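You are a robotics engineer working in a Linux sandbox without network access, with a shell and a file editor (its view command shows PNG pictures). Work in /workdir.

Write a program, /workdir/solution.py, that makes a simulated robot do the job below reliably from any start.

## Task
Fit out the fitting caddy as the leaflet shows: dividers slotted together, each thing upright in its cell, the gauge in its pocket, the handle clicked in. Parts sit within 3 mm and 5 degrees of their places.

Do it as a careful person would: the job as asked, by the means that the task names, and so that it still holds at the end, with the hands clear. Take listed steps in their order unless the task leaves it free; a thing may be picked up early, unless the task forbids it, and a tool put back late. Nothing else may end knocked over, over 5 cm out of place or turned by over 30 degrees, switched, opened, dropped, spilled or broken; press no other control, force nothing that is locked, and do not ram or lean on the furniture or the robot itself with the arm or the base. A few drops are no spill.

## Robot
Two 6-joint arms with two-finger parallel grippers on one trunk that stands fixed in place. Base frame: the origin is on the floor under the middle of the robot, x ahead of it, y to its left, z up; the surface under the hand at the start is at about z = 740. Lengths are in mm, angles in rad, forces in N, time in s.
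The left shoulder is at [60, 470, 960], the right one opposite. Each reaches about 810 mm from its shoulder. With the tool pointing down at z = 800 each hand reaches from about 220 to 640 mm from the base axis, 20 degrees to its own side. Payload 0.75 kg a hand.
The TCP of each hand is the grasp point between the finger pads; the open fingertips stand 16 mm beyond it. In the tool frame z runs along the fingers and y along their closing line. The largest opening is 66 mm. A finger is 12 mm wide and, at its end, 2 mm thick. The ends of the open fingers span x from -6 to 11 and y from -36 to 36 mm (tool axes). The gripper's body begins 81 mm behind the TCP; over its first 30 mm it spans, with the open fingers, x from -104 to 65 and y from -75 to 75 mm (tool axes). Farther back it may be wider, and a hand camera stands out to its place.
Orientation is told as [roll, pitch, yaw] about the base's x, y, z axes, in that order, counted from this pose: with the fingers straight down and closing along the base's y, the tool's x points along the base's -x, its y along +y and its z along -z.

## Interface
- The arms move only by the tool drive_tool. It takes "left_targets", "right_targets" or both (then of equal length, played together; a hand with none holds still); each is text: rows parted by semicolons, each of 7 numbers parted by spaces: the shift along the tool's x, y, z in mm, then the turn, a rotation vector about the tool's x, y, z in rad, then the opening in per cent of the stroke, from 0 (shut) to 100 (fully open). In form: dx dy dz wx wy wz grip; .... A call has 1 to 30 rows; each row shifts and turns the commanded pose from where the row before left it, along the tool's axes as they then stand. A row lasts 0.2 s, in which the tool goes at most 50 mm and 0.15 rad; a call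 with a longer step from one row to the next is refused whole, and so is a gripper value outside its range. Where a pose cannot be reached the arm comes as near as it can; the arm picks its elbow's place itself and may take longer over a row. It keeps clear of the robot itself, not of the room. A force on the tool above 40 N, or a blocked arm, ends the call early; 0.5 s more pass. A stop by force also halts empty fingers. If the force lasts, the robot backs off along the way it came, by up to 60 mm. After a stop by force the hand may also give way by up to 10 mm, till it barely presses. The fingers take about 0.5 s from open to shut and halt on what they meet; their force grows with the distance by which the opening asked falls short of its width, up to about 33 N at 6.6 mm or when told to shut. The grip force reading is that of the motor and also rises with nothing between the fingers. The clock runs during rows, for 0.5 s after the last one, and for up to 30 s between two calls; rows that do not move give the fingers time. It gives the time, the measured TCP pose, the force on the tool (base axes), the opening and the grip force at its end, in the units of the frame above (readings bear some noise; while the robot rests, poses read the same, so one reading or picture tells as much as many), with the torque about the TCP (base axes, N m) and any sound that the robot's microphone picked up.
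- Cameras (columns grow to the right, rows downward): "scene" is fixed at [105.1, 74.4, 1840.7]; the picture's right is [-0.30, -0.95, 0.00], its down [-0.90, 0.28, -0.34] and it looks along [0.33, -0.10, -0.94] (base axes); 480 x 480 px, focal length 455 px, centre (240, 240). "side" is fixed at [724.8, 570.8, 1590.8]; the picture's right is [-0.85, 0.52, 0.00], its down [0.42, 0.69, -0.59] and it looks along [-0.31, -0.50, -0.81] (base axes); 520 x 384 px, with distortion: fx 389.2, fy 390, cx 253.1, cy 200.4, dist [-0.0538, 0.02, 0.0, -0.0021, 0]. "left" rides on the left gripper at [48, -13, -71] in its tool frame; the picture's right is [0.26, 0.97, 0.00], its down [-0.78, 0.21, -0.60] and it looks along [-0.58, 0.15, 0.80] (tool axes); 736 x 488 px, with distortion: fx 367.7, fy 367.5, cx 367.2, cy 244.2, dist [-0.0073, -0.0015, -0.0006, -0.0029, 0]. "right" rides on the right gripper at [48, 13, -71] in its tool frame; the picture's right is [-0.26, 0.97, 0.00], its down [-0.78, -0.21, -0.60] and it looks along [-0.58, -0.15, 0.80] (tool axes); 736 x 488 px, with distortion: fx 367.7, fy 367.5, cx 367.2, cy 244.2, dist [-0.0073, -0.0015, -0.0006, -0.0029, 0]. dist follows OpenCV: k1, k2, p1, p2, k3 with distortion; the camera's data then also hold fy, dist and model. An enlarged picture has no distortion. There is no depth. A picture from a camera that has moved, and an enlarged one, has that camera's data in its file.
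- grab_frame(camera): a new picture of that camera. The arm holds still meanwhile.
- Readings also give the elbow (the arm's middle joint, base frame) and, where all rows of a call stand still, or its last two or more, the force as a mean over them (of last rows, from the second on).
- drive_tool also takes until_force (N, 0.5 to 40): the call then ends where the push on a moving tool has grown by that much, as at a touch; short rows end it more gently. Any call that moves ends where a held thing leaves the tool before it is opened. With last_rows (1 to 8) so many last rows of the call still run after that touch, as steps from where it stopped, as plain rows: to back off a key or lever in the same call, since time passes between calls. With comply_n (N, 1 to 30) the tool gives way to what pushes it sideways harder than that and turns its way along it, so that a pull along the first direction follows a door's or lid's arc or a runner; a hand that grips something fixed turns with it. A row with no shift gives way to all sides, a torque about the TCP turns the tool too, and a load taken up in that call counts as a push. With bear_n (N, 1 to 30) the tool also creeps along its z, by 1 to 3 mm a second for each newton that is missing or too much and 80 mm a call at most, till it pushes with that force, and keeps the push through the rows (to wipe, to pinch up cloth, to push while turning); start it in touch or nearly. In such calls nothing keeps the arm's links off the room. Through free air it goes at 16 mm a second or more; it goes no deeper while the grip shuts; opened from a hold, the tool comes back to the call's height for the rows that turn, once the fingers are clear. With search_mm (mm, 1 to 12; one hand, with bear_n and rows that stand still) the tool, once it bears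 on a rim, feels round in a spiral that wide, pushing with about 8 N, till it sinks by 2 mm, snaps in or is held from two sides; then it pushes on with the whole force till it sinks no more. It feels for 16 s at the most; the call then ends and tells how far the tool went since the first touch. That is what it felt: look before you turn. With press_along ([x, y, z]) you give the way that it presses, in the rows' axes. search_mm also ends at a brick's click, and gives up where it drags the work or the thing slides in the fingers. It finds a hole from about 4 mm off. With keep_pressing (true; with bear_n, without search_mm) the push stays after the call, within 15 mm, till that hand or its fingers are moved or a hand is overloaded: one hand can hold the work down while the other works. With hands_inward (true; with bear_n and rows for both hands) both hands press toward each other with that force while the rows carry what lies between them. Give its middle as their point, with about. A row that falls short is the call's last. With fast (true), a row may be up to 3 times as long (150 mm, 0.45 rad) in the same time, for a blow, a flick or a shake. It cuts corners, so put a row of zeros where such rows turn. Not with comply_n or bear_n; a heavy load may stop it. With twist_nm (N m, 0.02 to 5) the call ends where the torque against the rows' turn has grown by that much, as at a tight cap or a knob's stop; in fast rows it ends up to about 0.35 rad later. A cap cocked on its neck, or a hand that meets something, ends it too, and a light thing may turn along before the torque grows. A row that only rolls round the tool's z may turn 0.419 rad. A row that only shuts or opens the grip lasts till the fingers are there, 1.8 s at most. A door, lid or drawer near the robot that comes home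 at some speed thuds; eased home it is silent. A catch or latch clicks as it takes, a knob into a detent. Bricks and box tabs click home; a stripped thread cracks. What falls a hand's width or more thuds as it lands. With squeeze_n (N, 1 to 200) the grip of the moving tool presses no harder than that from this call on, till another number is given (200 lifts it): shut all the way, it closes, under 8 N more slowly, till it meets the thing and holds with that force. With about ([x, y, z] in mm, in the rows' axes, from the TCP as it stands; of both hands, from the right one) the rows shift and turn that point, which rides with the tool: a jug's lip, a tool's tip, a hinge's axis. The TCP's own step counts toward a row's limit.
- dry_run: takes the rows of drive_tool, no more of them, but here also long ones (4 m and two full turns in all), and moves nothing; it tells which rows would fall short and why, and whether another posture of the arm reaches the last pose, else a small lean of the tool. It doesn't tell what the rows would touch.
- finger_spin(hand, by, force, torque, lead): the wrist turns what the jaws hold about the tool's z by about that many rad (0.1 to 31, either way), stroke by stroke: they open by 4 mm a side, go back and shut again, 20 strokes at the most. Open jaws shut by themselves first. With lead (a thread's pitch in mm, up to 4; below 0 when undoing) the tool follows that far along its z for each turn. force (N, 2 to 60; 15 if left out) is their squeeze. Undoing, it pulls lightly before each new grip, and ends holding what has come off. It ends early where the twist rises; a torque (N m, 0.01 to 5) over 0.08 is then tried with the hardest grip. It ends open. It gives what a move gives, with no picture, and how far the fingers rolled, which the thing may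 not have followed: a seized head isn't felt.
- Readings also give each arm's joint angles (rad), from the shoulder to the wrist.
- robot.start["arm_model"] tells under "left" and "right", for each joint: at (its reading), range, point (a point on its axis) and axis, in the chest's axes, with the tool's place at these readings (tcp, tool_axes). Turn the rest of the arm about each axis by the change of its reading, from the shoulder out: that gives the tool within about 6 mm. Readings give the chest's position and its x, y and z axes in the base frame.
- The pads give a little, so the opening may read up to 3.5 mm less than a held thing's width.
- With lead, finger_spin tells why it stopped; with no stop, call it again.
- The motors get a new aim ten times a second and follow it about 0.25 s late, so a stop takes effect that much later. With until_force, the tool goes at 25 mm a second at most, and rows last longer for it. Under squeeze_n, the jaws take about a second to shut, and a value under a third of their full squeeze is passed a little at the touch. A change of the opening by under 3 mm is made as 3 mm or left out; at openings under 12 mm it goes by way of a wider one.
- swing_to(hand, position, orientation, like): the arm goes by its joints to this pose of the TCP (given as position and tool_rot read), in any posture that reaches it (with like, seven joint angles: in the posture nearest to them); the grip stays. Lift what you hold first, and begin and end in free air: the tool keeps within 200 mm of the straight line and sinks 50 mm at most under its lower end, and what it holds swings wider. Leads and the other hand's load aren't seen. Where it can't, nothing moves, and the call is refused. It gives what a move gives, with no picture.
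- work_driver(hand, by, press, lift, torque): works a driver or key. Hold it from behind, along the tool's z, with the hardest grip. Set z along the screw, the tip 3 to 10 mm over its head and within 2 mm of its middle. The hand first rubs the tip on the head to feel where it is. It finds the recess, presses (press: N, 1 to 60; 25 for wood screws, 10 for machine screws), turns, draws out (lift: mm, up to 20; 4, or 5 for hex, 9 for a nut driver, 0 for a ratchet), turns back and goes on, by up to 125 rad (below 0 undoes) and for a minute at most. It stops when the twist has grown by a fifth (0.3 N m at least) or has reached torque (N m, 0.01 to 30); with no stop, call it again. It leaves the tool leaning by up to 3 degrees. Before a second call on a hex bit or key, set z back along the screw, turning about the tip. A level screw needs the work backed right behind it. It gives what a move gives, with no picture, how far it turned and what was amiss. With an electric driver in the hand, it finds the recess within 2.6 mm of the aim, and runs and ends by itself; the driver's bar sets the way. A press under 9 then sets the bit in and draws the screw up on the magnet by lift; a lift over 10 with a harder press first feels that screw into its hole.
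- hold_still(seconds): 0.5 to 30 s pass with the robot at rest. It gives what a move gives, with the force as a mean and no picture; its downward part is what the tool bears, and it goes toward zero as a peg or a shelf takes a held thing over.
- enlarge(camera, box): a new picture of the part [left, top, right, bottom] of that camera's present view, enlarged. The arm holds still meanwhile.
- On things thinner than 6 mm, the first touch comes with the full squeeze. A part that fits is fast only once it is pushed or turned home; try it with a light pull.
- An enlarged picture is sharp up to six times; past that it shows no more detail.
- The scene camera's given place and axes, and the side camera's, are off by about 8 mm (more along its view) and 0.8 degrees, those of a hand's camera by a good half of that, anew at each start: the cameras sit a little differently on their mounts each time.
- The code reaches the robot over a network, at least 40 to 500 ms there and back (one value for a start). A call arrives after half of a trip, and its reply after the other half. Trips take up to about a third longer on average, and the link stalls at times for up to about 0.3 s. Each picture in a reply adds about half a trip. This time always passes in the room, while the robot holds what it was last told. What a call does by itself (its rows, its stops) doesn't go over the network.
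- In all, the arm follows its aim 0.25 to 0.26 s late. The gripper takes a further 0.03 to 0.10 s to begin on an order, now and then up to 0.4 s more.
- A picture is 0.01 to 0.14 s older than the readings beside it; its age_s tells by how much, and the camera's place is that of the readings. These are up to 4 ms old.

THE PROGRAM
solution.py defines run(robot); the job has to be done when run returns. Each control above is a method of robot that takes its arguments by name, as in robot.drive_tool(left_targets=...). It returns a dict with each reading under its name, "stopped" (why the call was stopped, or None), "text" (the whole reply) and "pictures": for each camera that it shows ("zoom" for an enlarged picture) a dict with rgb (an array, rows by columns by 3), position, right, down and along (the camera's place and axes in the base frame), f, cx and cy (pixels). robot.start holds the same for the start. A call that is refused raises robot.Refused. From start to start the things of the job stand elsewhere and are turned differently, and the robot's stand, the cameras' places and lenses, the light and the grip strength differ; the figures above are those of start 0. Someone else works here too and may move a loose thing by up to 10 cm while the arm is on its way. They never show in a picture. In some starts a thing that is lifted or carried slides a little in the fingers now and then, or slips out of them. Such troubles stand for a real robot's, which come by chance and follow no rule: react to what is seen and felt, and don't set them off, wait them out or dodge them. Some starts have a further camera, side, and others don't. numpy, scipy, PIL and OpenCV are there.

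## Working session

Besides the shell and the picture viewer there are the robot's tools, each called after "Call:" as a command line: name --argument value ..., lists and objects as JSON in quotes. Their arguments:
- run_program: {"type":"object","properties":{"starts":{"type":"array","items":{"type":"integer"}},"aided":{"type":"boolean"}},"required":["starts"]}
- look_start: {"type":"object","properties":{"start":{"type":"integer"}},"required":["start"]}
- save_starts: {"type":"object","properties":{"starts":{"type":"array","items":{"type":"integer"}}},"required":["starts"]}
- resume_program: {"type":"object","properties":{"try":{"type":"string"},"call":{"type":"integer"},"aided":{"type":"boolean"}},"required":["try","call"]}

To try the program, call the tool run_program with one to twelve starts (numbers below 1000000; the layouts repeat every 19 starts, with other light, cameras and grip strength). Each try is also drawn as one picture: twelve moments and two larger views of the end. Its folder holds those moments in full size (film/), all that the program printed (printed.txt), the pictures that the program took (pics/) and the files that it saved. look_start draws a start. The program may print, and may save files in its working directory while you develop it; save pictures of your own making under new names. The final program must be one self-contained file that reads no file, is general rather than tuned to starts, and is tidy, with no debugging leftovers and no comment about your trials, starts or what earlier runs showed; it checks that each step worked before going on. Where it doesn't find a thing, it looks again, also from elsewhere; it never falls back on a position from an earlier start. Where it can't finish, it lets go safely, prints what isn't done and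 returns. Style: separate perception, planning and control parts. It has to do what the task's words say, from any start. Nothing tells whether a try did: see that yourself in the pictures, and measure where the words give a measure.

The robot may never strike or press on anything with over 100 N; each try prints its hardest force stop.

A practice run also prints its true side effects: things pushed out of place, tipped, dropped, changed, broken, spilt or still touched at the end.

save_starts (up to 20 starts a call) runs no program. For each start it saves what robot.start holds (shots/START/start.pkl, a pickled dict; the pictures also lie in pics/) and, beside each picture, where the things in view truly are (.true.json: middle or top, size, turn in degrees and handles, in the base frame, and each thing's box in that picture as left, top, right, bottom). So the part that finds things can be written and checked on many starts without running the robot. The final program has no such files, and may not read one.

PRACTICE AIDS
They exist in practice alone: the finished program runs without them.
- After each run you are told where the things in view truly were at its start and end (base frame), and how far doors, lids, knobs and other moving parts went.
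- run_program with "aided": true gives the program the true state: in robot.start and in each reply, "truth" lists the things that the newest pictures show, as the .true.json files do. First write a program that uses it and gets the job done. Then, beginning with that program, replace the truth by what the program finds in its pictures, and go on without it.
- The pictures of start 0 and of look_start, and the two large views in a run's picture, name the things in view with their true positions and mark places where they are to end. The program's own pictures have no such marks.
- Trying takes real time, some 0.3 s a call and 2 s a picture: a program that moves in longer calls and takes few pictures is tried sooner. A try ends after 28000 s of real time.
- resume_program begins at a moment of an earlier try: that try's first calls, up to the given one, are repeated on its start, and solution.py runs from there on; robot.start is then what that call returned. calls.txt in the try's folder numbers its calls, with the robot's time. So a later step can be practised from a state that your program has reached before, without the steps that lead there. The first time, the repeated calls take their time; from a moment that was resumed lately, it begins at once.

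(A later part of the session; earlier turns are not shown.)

Call:
run_program --starts '[76,77,78,79,80,81,82,83,84,85]'

```text
start 76: the program ran to its end; ended at 1712 s after 844 calls; force stops 2, the hardest at 40 N; side effects: none; picture: runs/036_start76/film.png
truly, at the start (base frame, mm): fitting caddy middle [378.0, -10.0, 758.0], turned -90.0 degrees; long divider middle [398.0, 337.0, 760.0], turned -93.0 degrees; long divider middle [523.0, 330.0, 760.0], turned -93.0 degrees; short divider middle [356.0, 340.0, 760.0], turned -93.0 degrees; short divider middle [440.0, 335.0, 760.0], turned -93.0 degrees; short divider middle [482.0, 332.0, 760.0], turned -93.0 degrees; hem gauge middle [314.0, 342.0, 762.0], turned -93.0 degrees; thread reel middle [357.0, -408.0, 767.0], turned -155.0 degrees; thread reel middle [566.0, -157.0, 767.0], turned -180.0 degrees; thread reel middle [590.0, -393.0, 767.0], turned -130.0 degrees; thread reel middle [293.0, -206.0, 767.0], turned -24.0 degrees; thread reel middle [597.0, -239.0, 767.0], turned -169.0 degrees; thread reel middle [587.0, -326.0, 767.0], turned -128.0 degrees; needle case middle [431.0, -409.0, 768.0], turned -86.0 degrees; button pot middle [450.0, -325.0, 764.0], turned -141.0 degrees; pincushion middle [344.0, -333.0, 765.0], turned 90.0 degrees
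truly, at the end (base frame, mm): fitting caddy middle [341.0, -50.0, 758.0], turned -71.0 degrees; long divider middle [321.0, -57.0, 760.0], turned -71.0 degrees; long divider middle [370.0, -40.0, 760.0], turned -71.0 degrees; short divider middle [329.0, 1.0, 760.0], turned 19.0 degrees; short divider middle [346.0, -48.0, 760.0], turned 19.0 degrees; short divider middle [362.0, -98.0, 760.0], turned 19.0 degrees; hem gauge middle [258.0, -79.0, 778.0], turned -71.0 degrees; thread reel middle [371.0, 35.0, 773.0], turned 179.0 degrees; thread reel middle [387.0, -12.0, 773.0], turned -147.0 degrees; thread reel middle [403.0, -56.0, 773.0], turned -83.0 degrees; thread reel middle [418.0, -105.0, 773.0], turned -6.0 degrees; thread reel middle [318.0, -1.0, 801.0], turned -101.0 degrees; thread reel middle [340.0, -26.0, 773.0], turned -81.0 degrees; needle case middle [354.0, -72.0, 775.0], turned -23.0 degrees; button pot middle [371.0, -127.0, 770.0], turned -137.0 degrees; pincushion middle [270.0, 7.0, 771.0], turned -162.0 degrees
Trying again: the left arm was stopped: stopped in row 6 (left hand): the force on the tool passed its limit at 40 N (the readings are from after the stop); the commanded pose is now the measured one.
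Trying again: the left arm was stopped: stopped in row 11 (left hand): the force on the tool passed its limit at 40 N (the readings are from after the stop); the commanded pose is now the measured one.
Giving up a step: the caddy was not found.
Not in place: red reel.

start 77: the program ran to its end; ended at 1454 s after 739 calls; force stops 0; side effects: none; picture: runs/036_start77/film.png
truly, at the start (base frame, mm): fitting caddy middle [402.0, 47.0, 758.0], turned -92.0 degrees; long divider middle [555.0, 300.0, 760.0], turned -87.0 degrees; long divider middle [681.0, 307.0, 760.0], turned -87.0 degrees; short divider middle [513.0, 298.0, 760.0], turned -87.0 degrees; short divider middle [597.0, 302.0, 760.0], turned -87.0 degrees; short divider middle [639.0, 305.0, 760.0], turned -87.0 degrees; hem gauge middle [471.0, 295.0, 762.0], turned -87.0 degrees; thread reel middle [535.0, -151.0, 767.0], turned 120.0 degrees; thread reel middle [505.0, -234.0, 767.0], turned -74.0 degrees; thread reel middle [553.0, -448.0, 767.0], turned 138.0 degrees; thread reel middle [343.0, -261.0, 767.0], turned 129.0 degrees; thread reel middle [439.0, -166.0, 767.0], turned 27.0 degrees; thread reel middle [618.0, -328.0, 767.0], turned -140.0 degrees; needle case middle [540.0, -75.0, 768.0], turned -117.0 degrees; button pot middle [348.0, -326.0, 764.0], turned 166.0 degrees; pincushion middle [455.0, -354.0, 765.0], turned 44.0 degrees
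truly, at the end (base frame, mm): fitting caddy middle [401.0, 47.0, 758.0], turned -92.0 degrees; long divider middle [379.0, 48.0, 760.0], turned -92.0 degrees; long divider middle [431.0, 46.0, 760.0], turned -92.0 degrees; short divider middle [408.0, 100.0, 760.0], turned -2.0 degrees; short divider middle [405.0, 47.0, 760.0], turned -2.0 degrees; short divider middle [403.0, -4.0, 760.0], turned -2.0 degrees; hem gauge middle [313.0, 51.0, 778.0], turned -92.0 degrees; thread reel middle [462.0, 123.0, 773.0], turned -167.0 degrees; thread reel middle [459.0, 72.0, 773.0], turned -17.0 degrees; thread reel middle [456.0, 20.0, 773.0], turned -178.0 degrees; thread reel middle [453.0, -33.0, 773.0], turned 127.0 degrees; thread reel middle [408.0, 125.0, 773.0], turned 115.0 degrees; thread reel middle [407.0, 74.0, 773.0], turned -112.0 degrees; needle case middle [404.0, 21.0, 775.0], turned -119.0 degrees; button pot middle [402.0, -30.0, 770.0], turned 180.0 degrees; pincushion middle [357.0, 127.0, 771.0], turned 117.0 degrees
The caddy is fitted out.

start 78: the program ran to its end; ended at 1414 s after 799 calls; force stops 0; side effects: none; picture: runs/036_start78/film.png
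truly, at the start (base frame, mm): fitting caddy middle [412.0, 59.0, 758.0], turned -79.0 degrees; long divider middle [428.0, 351.0, 760.0], turned -93.0 degrees; long divider middle [554.0, 343.0, 760.0], turned -93.0 degrees; short divider middle [386.0, 353.0, 760.0], turned -93.0 degrees; short divider middle [470.0, 348.0, 760.0], turned -93.0 degrees; short divider middle [512.0, 346.0, 760.0], turned -93.0 degrees; hem gauge middle [344.0, 356.0, 762.0], turned -93.0 degrees; thread reel middle [630.0, -432.0, 767.0], turned -121.0 degrees; thread reel middle [615.0, -120.0, 767.0], turned 39.0 degrees; thread reel middle [623.0, -311.0, 767.0], turned -133.0 degrees; thread reel middle [502.0, -134.0, 767.0], turned 121.0 degrees; thread reel middle [453.0, -288.0, 767.0], turned 143.0 degrees; thread reel middle [427.0, -405.0, 767.0], turned -30.0 degrees; needle case middle [335.0, -417.0, 768.0], turned -84.0 degrees; button pot middle [540.0, -237.0, 764.0], turned -27.0 degrees; pincushion middle [399.0, -161.0, 765.0], turned 91.0 degrees
truly, at the end (base frame, mm): fitting caddy middle [412.0, 58.0, 758.0], turned -79.0 degrees; long divider middle [392.0, 54.0, 760.0], turned -79.0 degrees; long divider middle [443.0, 64.0, 760.0], turned -79.0 degrees; short divider middle [408.0, 109.0, 760.0], turned 11.0 degrees; short divider middle [417.0, 58.0, 760.0], turned 11.0 degrees; short divider middle [427.0, 8.0, 760.0], turned 11.0 degrees; hem gauge middle [326.0, 41.0, 778.0], turned -79.0 degrees; thread reel middle [453.0, 145.0, 773.0], turned -19.0 degrees; thread reel middle [464.0, 94.0, 773.0], turned 67.0 degrees; thread reel middle [473.0, 44.0, 773.0], turned -91.0 degrees; thread reel middle [482.0, -8.0, 773.0], turned 132.0 degrees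; thread reel middle [404.0, 135.0, 773.0], turned 78.0 degrees; thread reel middle [413.0, 85.0, 773.0], turned -64.0 degrees; needle case middle [422.0, 32.0, 775.0], turned -102.0 degrees; button pot middle [431.0, -18.0, 770.0], turned -1.0 degrees; pincushion middle [352.0, 126.0, 771.0], turned 147.0 degrees
The caddy is fitted out.

start 79: the program ran to its end; ended at 2039 s after 906 calls; force stops 0; side effects: none; picture: runs/036_start79/film.png
truly, at the start (base frame, mm): fitting caddy middle [447.0, 79.0, 758.0], turned -81.0 degrees; long divider middle [485.0, 361.0, 760.0], turned -81.0 degrees; long divider middle [609.0, 381.0, 760.0], turned -81.0 degrees; short divider middle [443.0, 354.0, 760.0], turned -81.0 degrees; short divider middle [526.0, 367.0, 760.0], turned -81.0 degrees; short divider middle [568.0, 374.0, 760.0], turned -81.0 degrees; hem gauge middle [402.0, 347.0, 762.0], turned -81.0 degrees; thread reel middle [574.0, -387.0, 767.0], turned -103.0 degrees; thread reel middle [606.0, -149.0, 767.0], turned -94.0 degrees; thread reel middle [373.0, -390.0, 767.0], turned 123.0 degrees; thread reel middle [310.0, -135.0, 767.0], turned -103.0 degrees; thread reel middle [592.0, -250.0, 767.0], turned 156.0 degrees; thread reel middle [313.0, -200.0, 767.0], turned 118.0 degrees; needle case middle [523.0, -240.0, 768.0], turned -152.0 degrees; button pot middle [404.0, -465.0, 764.0], turned 86.0 degrees; pincushion middle [398.0, -150.0, 765.0], turned -2.0 degrees
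truly, at the end (base frame, mm): fitting caddy middle [447.0, 77.0, 758.0], turned -81.0 degrees; long divider middle [427.0, 74.0, 760.0], turned -81.0 degrees; long divider middle [478.0, 82.0, 760.0], turned -81.0 degrees; short divider middle [444.0, 130.0, 760.0], turned 9.0 degrees; short divider middle [452.0, 78.0, 760.0], turned 9.0 degrees; short divider middle [460.0, 26.0, 760.0], turned 9.0 degrees; hem gauge middle [360.0, 65.0, 778.0], turned -81.0 degrees; thread reel middle [493.0, 162.0, 773.0], turned -65.0 degrees; thread reel middle [501.0, 111.0, 773.0], turned -40.0 degrees; thread reel middle [507.0, 60.0, 773.0], turned -169.0 degrees; thread reel middle [515.0, 8.0, 773.0], turned -80.0 degrees; thread reel middle [440.0, 156.0, 773.0], turned 164.0 degrees; thread reel middle [447.0, 104.0, 773.0], turned -129.0 degrees; needle case middle [455.0, 53.0, 775.0], turned -143.0 degrees; button pot middle [464.0, 2.0, 770.0], turned -176.0 degrees; pincushion middle [389.0, 146.0, 771.0], turned 37.0 degrees
The caddy is fitted out.

start 80: the program ran to its end; ended at 1970 s after 932 calls; force stops 0; side effects: none; picture: runs/036_start80/film.png
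truly, at the start (base frame, mm): fitting caddy middle [363.0, 118.0, 758.0], turned 105.0 degrees; long divider middle [394.0, 444.0, 760.0], turned -101.0 degrees; long divider middle [518.0, 421.0, 760.0], turned -101.0 degrees; short divider middle [353.0, 452.0, 760.0], turned -101.0 degrees; short divider middle [435.0, 436.0, 760.0], turned -101.0 degrees; short divider middle [477.0, 428.0, 760.0], turned -101.0 degrees; hem gauge middle [311.0, 459.0, 762.0], turned -101.0 degrees; thread reel middle [414.0, -75.0, 767.0], turned 28.0 degrees; thread reel middle [383.0, -152.0, 767.0], turned -58.0 degrees; thread reel middle [559.0, -117.0, 767.0], turned 137.0 degrees; thread reel middle [575.0, -346.0, 767.0], turned 99.0 degrees; thread reel middle [285.0, -141.0, 767.0], turned 25.0 degrees; thread reel middle [500.0, -328.0, 767.0], turned -9.0 degrees; needle case middle [430.0, -288.0, 768.0], turned -119.0 degrees; button pot middle [649.0, -345.0, 764.0], turned -51.0 degrees; pincushion middle [613.0, -202.0, 765.0], turned -90.0 degrees
truly, at the end (base frame, mm): fitting caddy middle [365.0, 117.0, 758.0], turned 105.0 degrees; long divider middle [385.0, 122.0, 760.0], turned 105.0 degrees; long divider middle [334.0, 109.0, 760.0], turned 105.0 degrees; short divider middle [373.0, 65.0, 760.0], turned -165.0 degrees; short divider middle [359.0, 116.0, 760.0], turned -165.0 degrees; short divider middle [346.0, 166.0, 760.0], turned -165.0 degrees; hem gauge middle [450.0, 140.0, 778.0], turned 105.0 degrees; thread reel middle [330.0, 28.0, 773.0], turned 43.0 degrees; thread reel middle [317.0, 78.0, 773.0], turned -43.0 degrees; thread reel middle [303.0, 128.0, 773.0], turned 166.0 degrees; thread reel middle [291.0, 178.0, 773.0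], turned 113.0 degrees; thread reel middle [380.0, 41.0, 773.0], turned 26.0 degrees; thread reel middle [366.0, 92.0, 773.0], turned 6.0 degrees; needle case middle [352.0, 141.0, 775.0], turned 1.0 degrees; button pot middle [340.0, 192.0, 770.0], turned 39.0 degrees; pincushion middle [430.0, 54.0, 771.0], turned -15.0 degrees
The caddy is fitted out.

start 81: the program ran to its end; ended at 2386 s after 1008 calls; force stops 2, the hardest at 40 N; side effects: none; picture: runs/036_start81/film.png
truly, at the start (base frame, mm): fitting caddy middle [485.0, 12.0, 758.0], turned -94.0 degrees; long divider middle [532.0, 288.0, 760.0], turned -73.0 degrees; long divider middle [653.0, 324.0, 760.0], turned -73.0 degrees; short divider middle [492.0, 276.0, 760.0], turned -73.0 degrees; short divider middle [572.0, 300.0, 760.0], turned -73.0 degrees; short divider middle [612.0, 312.0, 760.0], turned -73.0 degrees; hem gauge middle [452.0, 264.0, 762.0], turned -73.0 degrees; thread reel middle [379.0, -396.0, 767.0], turned 166.0 degrees; thread reel middle [366.0, -181.0, 767.0], turned -147.0 degrees; thread reel middle [633.0, -154.0, 767.0], turned 9.0 degrees; thread reel middle [649.0, -415.0, 767.0], turned -53.0 degrees; thread reel middle [398.0, -298.0, 767.0], turned 141.0 degrees; thread reel middle [567.0, -322.0, 767.0], turned -168.0 degrees; needle case middle [507.0, -270.0, 768.0], turned 176.0 degrees; button pot middle [462.0, -478.0, 764.0], turned -104.0 degrees; pincushion middle [537.0, -444.0, 765.0], turned 119.0 degrees
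truly, at the end (base frame, mm): fitting caddy middle [480.0, -2.0, 758.0], turned -98.0 degrees; long divider middle [458.0, 2.0, 760.0], turned -98.0 degrees; long divider middle [511.0, -6.0, 760.0], turned -98.0 degrees; short divider middle [492.0, 49.0, 760.0], turned -8.0 degrees; short divider middle [485.0, -2.0, 760.0], turned -8.0 degrees; short divider middle [477.0, -54.0, 760.0], turned -8.0 degrees; hem gauge middle [393.0, 11.0, 778.0], turned -98.0 degrees; thread reel middle [547.0, 67.0, 773.0], turned -176.0 degrees; thread reel middle [541.0, 16.0, 773.0], turned -51.0 degrees; thread reel middle [534.0, -35.0, 773.0], turned 15.0 degrees; thread reel middle [525.0, -87.0, 773.0], turned -16.0 degrees; thread reel middle [497.0, 75.0, 773.0], turned -93.0 degrees; thread reel middle [488.0, 25.0, 773.0], turned -145.0 degrees; needle case middle [473.0, -33.0, 778.0], turned 164.0 degrees; button pot middle [474.0, -81.0, 770.0], turned -65.0 degrees; pincushion middle [446.0, 82.0, 771.0], turned -113.0 degrees
Trying again: the right arm was stopped: stopped in row 9 (right hand): the held thing left the tool; the commanded pose is now the measured one.
Trying again: the right arm was stopped: stopped in row 10 (right hand): the held thing left the tool; the commanded pose is now the measured one.
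Trying again: the right arm was stopped: stopped in row 6 (right hand): the force on the tool passed its limit at 40 N (the readings are from after the stop); the commanded pose is now the measured one.
Trying again: the right arm was stopped: stopped in row 5 (right hand): the held thing left the tool; the commanded pose is now the measured one.
Trying again: the right arm was stopped: stopped in row 5 (right hand): the force on the tool passed its limit at 40 N (the readings are from after the stop); the commanded pose is now the measured one.
Not in place: needle case.

start 82: the program ran to its end; ended at 1694 s after 938 calls; force stops 0; side effects: none; picture: runs/036_start82/film.png
truly, at the start (base frame, mm): fitting caddy middle [435.0, 82.0, 758.0], turned 90.0 degrees; long divider middle [501.0, 386.0, 760.0], turned -111.0 degrees; long divider middle [618.0, 340.0, 760.0], turned -111.0 degrees; short divider middle [462.0, 401.0, 760.0], turned -111.0 degrees; short divider middle [540.0, 371.0, 760.0], turned -111.0 degrees; short divider middle [579.0, 355.0, 760.0], turned -111.0 degrees; hem gauge middle [423.0, 416.0, 762.0], turned -111.0 degrees; thread reel middle [475.0, -342.0, 767.0], turned 22.0 degrees; thread reel middle [555.0, -387.0, 767.0], turned -30.0 degrees; thread reel middle [353.0, -170.0, 767.0], turned -40.0 degrees; thread reel middle [397.0, -103.0, 767.0], turned -117.0 degrees; thread reel middle [335.0, -399.0, 767.0], turned -91.0 degrees; thread reel middle [597.0, -224.0, 767.0], turned 85.0 degrees; needle case middle [504.0, -181.0, 768.0], turned 166.0 degrees; button pot middle [395.0, -234.0, 764.0], turned -98.0 degrees; pincushion middle [393.0, -364.0, 765.0], turned -95.0 degrees
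truly, at the end (base frame, mm): fitting caddy middle [435.0, 83.0, 758.0], turned 90.0 degrees; long divider middle [404.0, 83.0, 760.0], turned 90.0 degrees; long divider middle [456.0, 83.0, 760.0], turned 90.0 degrees; short divider middle [430.0, 135.0, 760.0], turned 180.0 degrees; short divider middle [430.0, 83.0, 760.0], turned -180.0 degrees; short divider middle [430.0, 31.0, 760.0], turned -180.0 degrees; hem gauge middle [337.0, 83.0, 756.0], turned 89.0 degrees; thread reel middle [482.0, 161.0, 773.0], turned 81.0 degrees; thread reel middle [482.0, 108.0, 773.0], turned 31.0 degrees; thread reel middle [483.0, 58.0, 773.0], turned -130.0 degrees; thread reel middle [481.0, 6.0, 773.0], turned -116.0 degrees; thread reel middle [430.0, 161.0, 773.0], turned -32.0 degrees; thread reel middle [430.0, 109.0, 773.0], turned 141.0 degrees; needle case middle [432.0, 57.0, 775.0], turned -180.0 degrees; button pot middle [431.0, 5.0, 770.0], turned -82.0 degrees; pincushion middle [379.0, 160.0, 771.0], turned -35.0 degrees
Trying again: the purple reel is not where it should be.
Trying again: no hand can take the gauge where it seems to be.
Giving up a step: the gauge was not found.
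Giving up a step: the gauge was not found.
Not in place: gauge.

start 83: the program ran to its end; ended at 2084 s after 1035 calls; force stops 0; side effects: none; picture: runs/036_start83/film.png
truly, at the start (base frame, mm): fitting caddy middle [415.0, 133.0, 758.0], turned -93.0 degrees; long divider middle [493.0, 432.0, 760.0], turned -107.0 degrees; long divider middle [614.0, 396.0, 760.0], turned -107.0 degrees; short divider middle [453.0, 445.0, 760.0], turned -107.0 degrees; short divider middle [533.0, 420.0, 760.0], turned -107.0 degrees; short divider middle [573.0, 408.0, 760.0], turned -107.0 degrees; hem gauge middle [413.0, 457.0, 762.0], turned -107.0 degrees; thread reel middle [250.0, -406.0, 767.0], turned -100.0 degrees; thread reel middle [453.0, -91.0, 767.0], turned -160.0 degrees; thread reel middle [318.0, -169.0, 767.0], turned -144.0 degrees; thread reel middle [400.0, -430.0, 767.0], turned 69.0 degrees; thread reel middle [273.0, -96.0, 767.0], turned -98.0 degrees; thread reel middle [597.0, -346.0, 767.0], turned -172.0 degrees; needle case middle [525.0, -217.0, 768.0], turned -35.0 degrees; button pot middle [513.0, -80.0, 764.0], turned -8.0 degrees; pincushion middle [406.0, -317.0, 765.0], turned -111.0 degrees
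truly, at the end (base frame, mm): fitting caddy middle [415.0, 133.0, 758.0], turned -93.0 degrees; long divider middle [393.0, 134.0, 760.0], turned 87.0 degrees; long divider middle [446.0, 131.0, 760.0], turned 87.0 degrees; short divider middle [423.0, 184.0, 760.0], turned 176.0 degrees; short divider middle [420.0, 132.0, 760.0], turned 177.0 degrees; short divider middle [416.0, 80.0, 760.0], turned 177.0 degrees; hem gauge middle [327.0, 138.0, 778.0], turned 86.0 degrees; thread reel middle [476.0, 207.0, 773.0], turned -29.0 degrees; thread reel middle [474.0, 156.0, 773.0], turned -88.0 degrees; thread reel middle [472.0, 104.0, 773.0], turned -42.0 degrees; thread reel middle [467.0, 52.0, 773.0], turned 19.0 degrees; thread reel middle [425.0, 209.0, 773.0], turned -98.0 degrees; thread reel middle [421.0, 158.0, 773.0], turned -149.0 degrees; needle case middle [419.0, 106.0, 775.0], turned -41.0 degrees; button pot middle [415.0, 53.0, 770.0], turned -131.0 degrees; pincushion middle [373.0, 213.0, 771.0], turned -70.0 degrees
Trying again: the red reel is not where it should be.
Trying again: the left arm was stopped: stopped in row 6 (left hand): the held thing left the tool; the commanded pose is now the measured one.
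Trying again: the right arm was stopped: stopped in row 6 (right hand): the held thing left the tool; the commanded pose is now the measured one.
The caddy is fitted out.

start 84: the program ran to its end; ended at 1498 s after 757 calls; force stops 0; side effects: none; picture: runs/036_start84/film.png
truly, at the start (base frame, mm): fitting caddy middle [444.0, -15.0, 758.0], turned -91.0 degrees; long divider middle [398.0, 247.0, 760.0], turned -69.0 degrees; long divider middle [516.0, 292.0, 760.0], turned -69.0 degrees; short divider middle [359.0, 232.0, 760.0], turned -69.0 degrees; short divider middle [437.0, 262.0, 760.0], turned -69.0 degrees; short divider middle [477.0, 277.0, 760.0], turned -69.0 degrees; hem gauge middle [320.0, 217.0, 762.0], turned -69.0 degrees; thread reel middle [433.0, -417.0, 767.0], turned -46.0 degrees; thread reel middle [469.0, -302.0, 767.0], turned -161.0 degrees; thread reel middle [620.0, -556.0, 767.0], turned -93.0 degrees; thread reel middle [593.0, -458.0, 767.0], turned 97.0 degrees; thread reel middle [337.0, -216.0, 767.0], turned -83.0 degrees; thread reel middle [442.0, -209.0, 767.0], turned -179.0 degrees; needle case middle [634.0, -220.0, 768.0], turned -38.0 degrees; button pot middle [670.0, -468.0, 764.0], turned 108.0 degrees; pincushion middle [564.0, -384.0, 765.0], turned -76.0 degrees
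truly, at the end (base frame, mm): fitting caddy middle [445.0, -17.0, 758.0], turned -90.0 degrees; long divider middle [424.0, -17.0, 760.0], turned -90.0 degrees; long divider middle [476.0, -18.0, 760.0], turned -90.0 degrees; short divider middle [450.0, 35.0, 760.0], turned 0.0 degrees; short divider middle [450.0, -17.0, 760.0], turned 0.0 degrees; short divider middle [450.0, -69.0, 760.0], turned -1.0 degrees; hem gauge middle [357.0, -16.0, 778.0], turned -90.0 degrees; thread reel middle [502.0, 61.0, 773.0], turned -121.0 degrees; thread reel middle [502.0, 9.0, 773.0], turned -100.0 degrees; thread reel middle [503.0, -44.0, 773.0], turned -33.0 degrees; thread reel middle [501.0, -95.0, 773.0], turned 143.0 degrees; thread reel middle [450.0, 60.0, 773.0], turned 7.0 degrees; thread reel middle [450.0, 8.0, 773.0], turned 160.0 degrees; needle case middle [450.0, -43.0, 775.0], turned -23.0 degrees; button pot middle [451.0, -96.0, 770.0], turned 149.0 degrees; pincushion middle [399.0, 59.0, 771.0], turned -47.0 degrees
Trying again: the purple reel is not where it should be.
The caddy is fitted out.

start 85: the program ran to its end; ended at 2795 s after 1216 calls; force stops 4, the hardest at 40 N; side effects: caddy cushion on the floor; picture: runs/036_start85/film.png
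truly, at the start (base frame, mm): fitting caddy middle [417.0, 117.0, 758.0], turned -91.0 degrees; long divider middle [434.0, 405.0, 760.0], turned -80.0 degrees; long divider middle [558.0, 426.0, 760.0], turned -80.0 degrees; short divider middle [392.0, 397.0, 760.0], turned -80.0 degrees; short divider middle [475.0, 412.0, 760.0], turned -80.0 degrees; short divider middle [517.0, 419.0, 760.0], turned -80.0 degrees; hem gauge middle [351.0, 390.0, 762.0], turned -80.0 degrees; thread reel middle [442.0, -236.0, 767.0], turned 150.0 degrees; thread reel middle [286.0, -289.0, 767.0], turned 59.0 degrees; thread reel middle [464.0, -317.0, 767.0], turned -175.0 degrees; thread reel middle [390.0, -416.0, 767.0], turned -134.0 degrees; thread reel middle [514.0, -222.0, 767.0], turned -86.0 degrees; thread reel middle [583.0, -354.0, 767.0], turned -4.0 degrees; needle case middle [439.0, -143.0, 768.0], turned -100.0 degrees; button pot middle [598.0, -88.0, 764.0], turned -100.0 degrees; pincushion middle [600.0, -271.0, 765.0], turned -176.0 degrees
truly, at the end (base frame, mm): fitting caddy middle [418.0, 117.0, 758.0], turned -91.0 degrees; long divider middle [397.0, 117.0, 760.0], turned -91.0 degrees; long divider middle [448.0, 116.0, 760.0], turned -91.0 degrees; short divider middle [424.0, 168.0, 760.0], turned -1.0 degrees; short divider middle [423.0, 116.0, 760.0], turned -1.0 degrees; short divider middle [422.0, 65.0, 760.0], turned -1.0 degrees; hem gauge middle [330.0, 119.0, 778.0], turned -91.0 degrees; thread reel middle [474.0, 193.0, 773.0], turned 149.0 degrees; thread reel middle [475.0, 141.0, 773.0], turned 88.0 degrees; thread reel middle [474.0, 89.0, 773.0], turned -131.0 degrees; thread reel middle [473.0, 38.0, 773.0], turned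 -141.0 degrees; thread reel middle [425.0, 194.0, 773.0], turned -43.0 degrees; thread reel middle [423.0, 142.0, 773.0], turned 55.0 degrees; needle case middle [421.0, 92.0, 775.0], turned -100.0 degrees; button pot middle [421.0, 38.0, 770.0], turned -83.0 degrees; pincushion middle [-2423.0, -30.0, 18.0], turned 173.0 degrees
Trying again: the white reel is not where it should be.
Trying again: the left arm was stopped: stopped in row 6 (left hand): the held thing left the tool; the commanded pose is now the measured one.
Trying again: the left arm was stopped: stopped in row 8 (left hand): the force on the tool passed its limit at 40 N (the readings are from after the stop) (hand on the other arm); the commanded pose is now the measured one.
Trying again: the left arm was stopped: stopped in row 4 (left hand): the force on the tool passed its limit at 40 N (the readings are from after the stop) (hand on the other arm); the commanded pose is now the measured one.
Trying again: the left arm was stopped: stopped in row 5 (left hand): the force on the tool passed its limit at 40 N (the readings are from after the stop) (hand on the other arm); the commanded pose is now the measured one.
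Trying again: the left arm was stopped: stopped in row 6 (left hand): the force on the tool passed its limit at 40 N (the readings are from after the stop) (hand on the other arm); the commanded pose is now the measured one.
Trying again: the right arm was stopped: a pose was out of reach.
Trying again: the pincushion is not where it should be.
Trying again: the pincushion is not where it should be.
Trying again: the pincushion is not where it should be.
Giving up a step: the pincushion was not found.
Giving up a step: the pincushion was not found.
Not in place: pincushion.
```

```bash
cd /workdir; ls runs/036_start76; head -c 1500 runs/036_start76/calls.txt; echo; grep -n -i 'stop' runs/036_start76/calls.txt | cut -c1-300 | head; cat runs/036_start76/pics/015_left.json 2>/dev/null | head -c 600; ls runs/036_start76/pics | sed -n 20,40p | tr '\n' ' '
```

```text
calls.txt
film
film.png
pics
printed.txt
solution.py
1 2.2 s swing_to
2 2.5 s grab_frame
3 5.7 s swing_to
4 5.9 s grab_frame
5 10.7 s drive_tool
6 14.3 s drive_tool
7 14.6 s grab_frame
8 14.9 s enlarge
9 15.2 s enlarge
10 15.6 s enlarge
11 16.0 s enlarge
12 16.3 s enlarge
13 16.7 s enlarge
14 17.0 s enlarge
15 17.4 s enlarge
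16 21.1 s drive_tool
17 24.6 s drive_tool
18 37.3 s grab_frame
19 38.0 s grab_frame
20 38.8 s enlarge
21 43.6 s drive_tool
22 45.6 s drive_tool
23 45.9 s grab_frame
24 48.0 s drive_tool
25 49.8 s drive_tool
26 51.5 s drive_tool
27 55.0 s drive_tool
28 55.3 s grab_frame
29 57.1 s drive_tool
30 60.1 s drive_tool
31 62.2 s drive_tool
32 66.1 s drive_tool
33 72.8 s drive_tool
34 73.1 s grab_frame
35 73.4 s enlarge
36 76.6 s drive_tool
37 80.0 s drive_tool
38 83.3 s drive_tool
39 86.7 s drive_tool
40 90.0 s drive_tool
41 90.2 s grab_frame
42 90.6 s enlarge
43 94.5 s drive_tool
44 97.8 s drive_tool
45 101.2 s drive_tool
46 104.5 s drive_tool
47 107.9 s drive_tool
48 108.2 s grab_frame
49 108.5 s enlarge
50 114.8 s drive_tool
51 115.0 s grab_frame
52 115.4 s enlarge
53 119.9 s drive_tool
54 120.1 s grab_frame
55 120.5 s enlarge
56 122.5 s drive_tool
57 124.1 s drive_tool
58 124.3 s grab_frame
59 124.7 s enlarge
60 126.7 s drive_tool
61 129.6 s drive_tool
62 129.9 s grab_frame
63 130.3 s enlarge
64 131.0 s enlarge
65 133.7 s drive_tool
66 138.3 s drive_tool
67 140.2 s drive_tool
68 140.5 s grab_frame
69 142.8 s drive_tool
70 144.5 s drive_tool
71 146.3 s drive_tool
72 146.5 s grab_frame
73 148.4 s drive_tool
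74 151
012_zoom.png 013_zoom.json 013_zoom.png 014_zoom.json 014_zoom.png 015_zoom.json 015_zoom.png 016_zoom.json 016_zoom.png 017_zoom.json 017_zoom.png 021_left.json 021_left.png 023_right.json 023_right.png 024_zoom.json 024_zoom.png 028_left.json 028_left.png 035_left.json 035_left.png 
```

View /workdir/runs/036_start76/film.png

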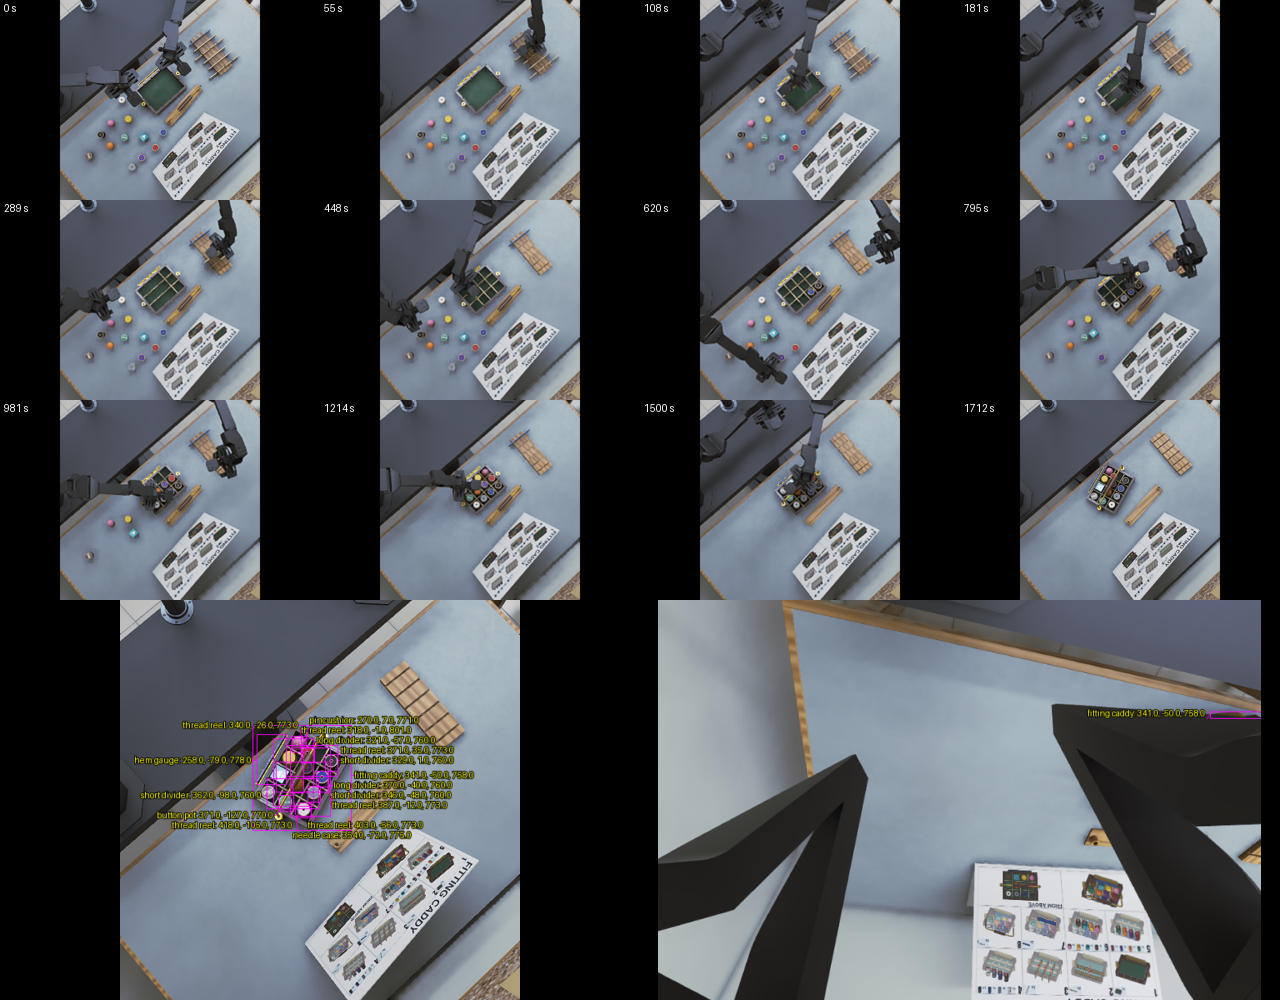

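```bash
cd /workdir; ls; wc -l lib/*.py solution.py; ls runs | tail -15
```

```text
build.py
dbg
lib
pics
runs
shots
solution.py
start0
tmp
   218 lib/arm.py
    90 lib/base.py
   107 lib/dbg.py
    50 lib/dev.py
    28 lib/drop.py
   232 lib/eyes.py
   181 lib/find.py
   293 lib/fit.py
   138 lib/geom.py
   486 lib/job.py
   134 lib/kin.py
   214 lib/parts.py
   347 lib/plan.py
    42 lib/rec.py
   154 lib/solids.py
  2402 solution.py
  5116 total
035_start71
035_start72
035_start73
035_start74
035_start75
036_start76
036_start77
036_start78
036_start79
036_start80
036_start81
036_start82
036_start83
036_start84
036_start85
```

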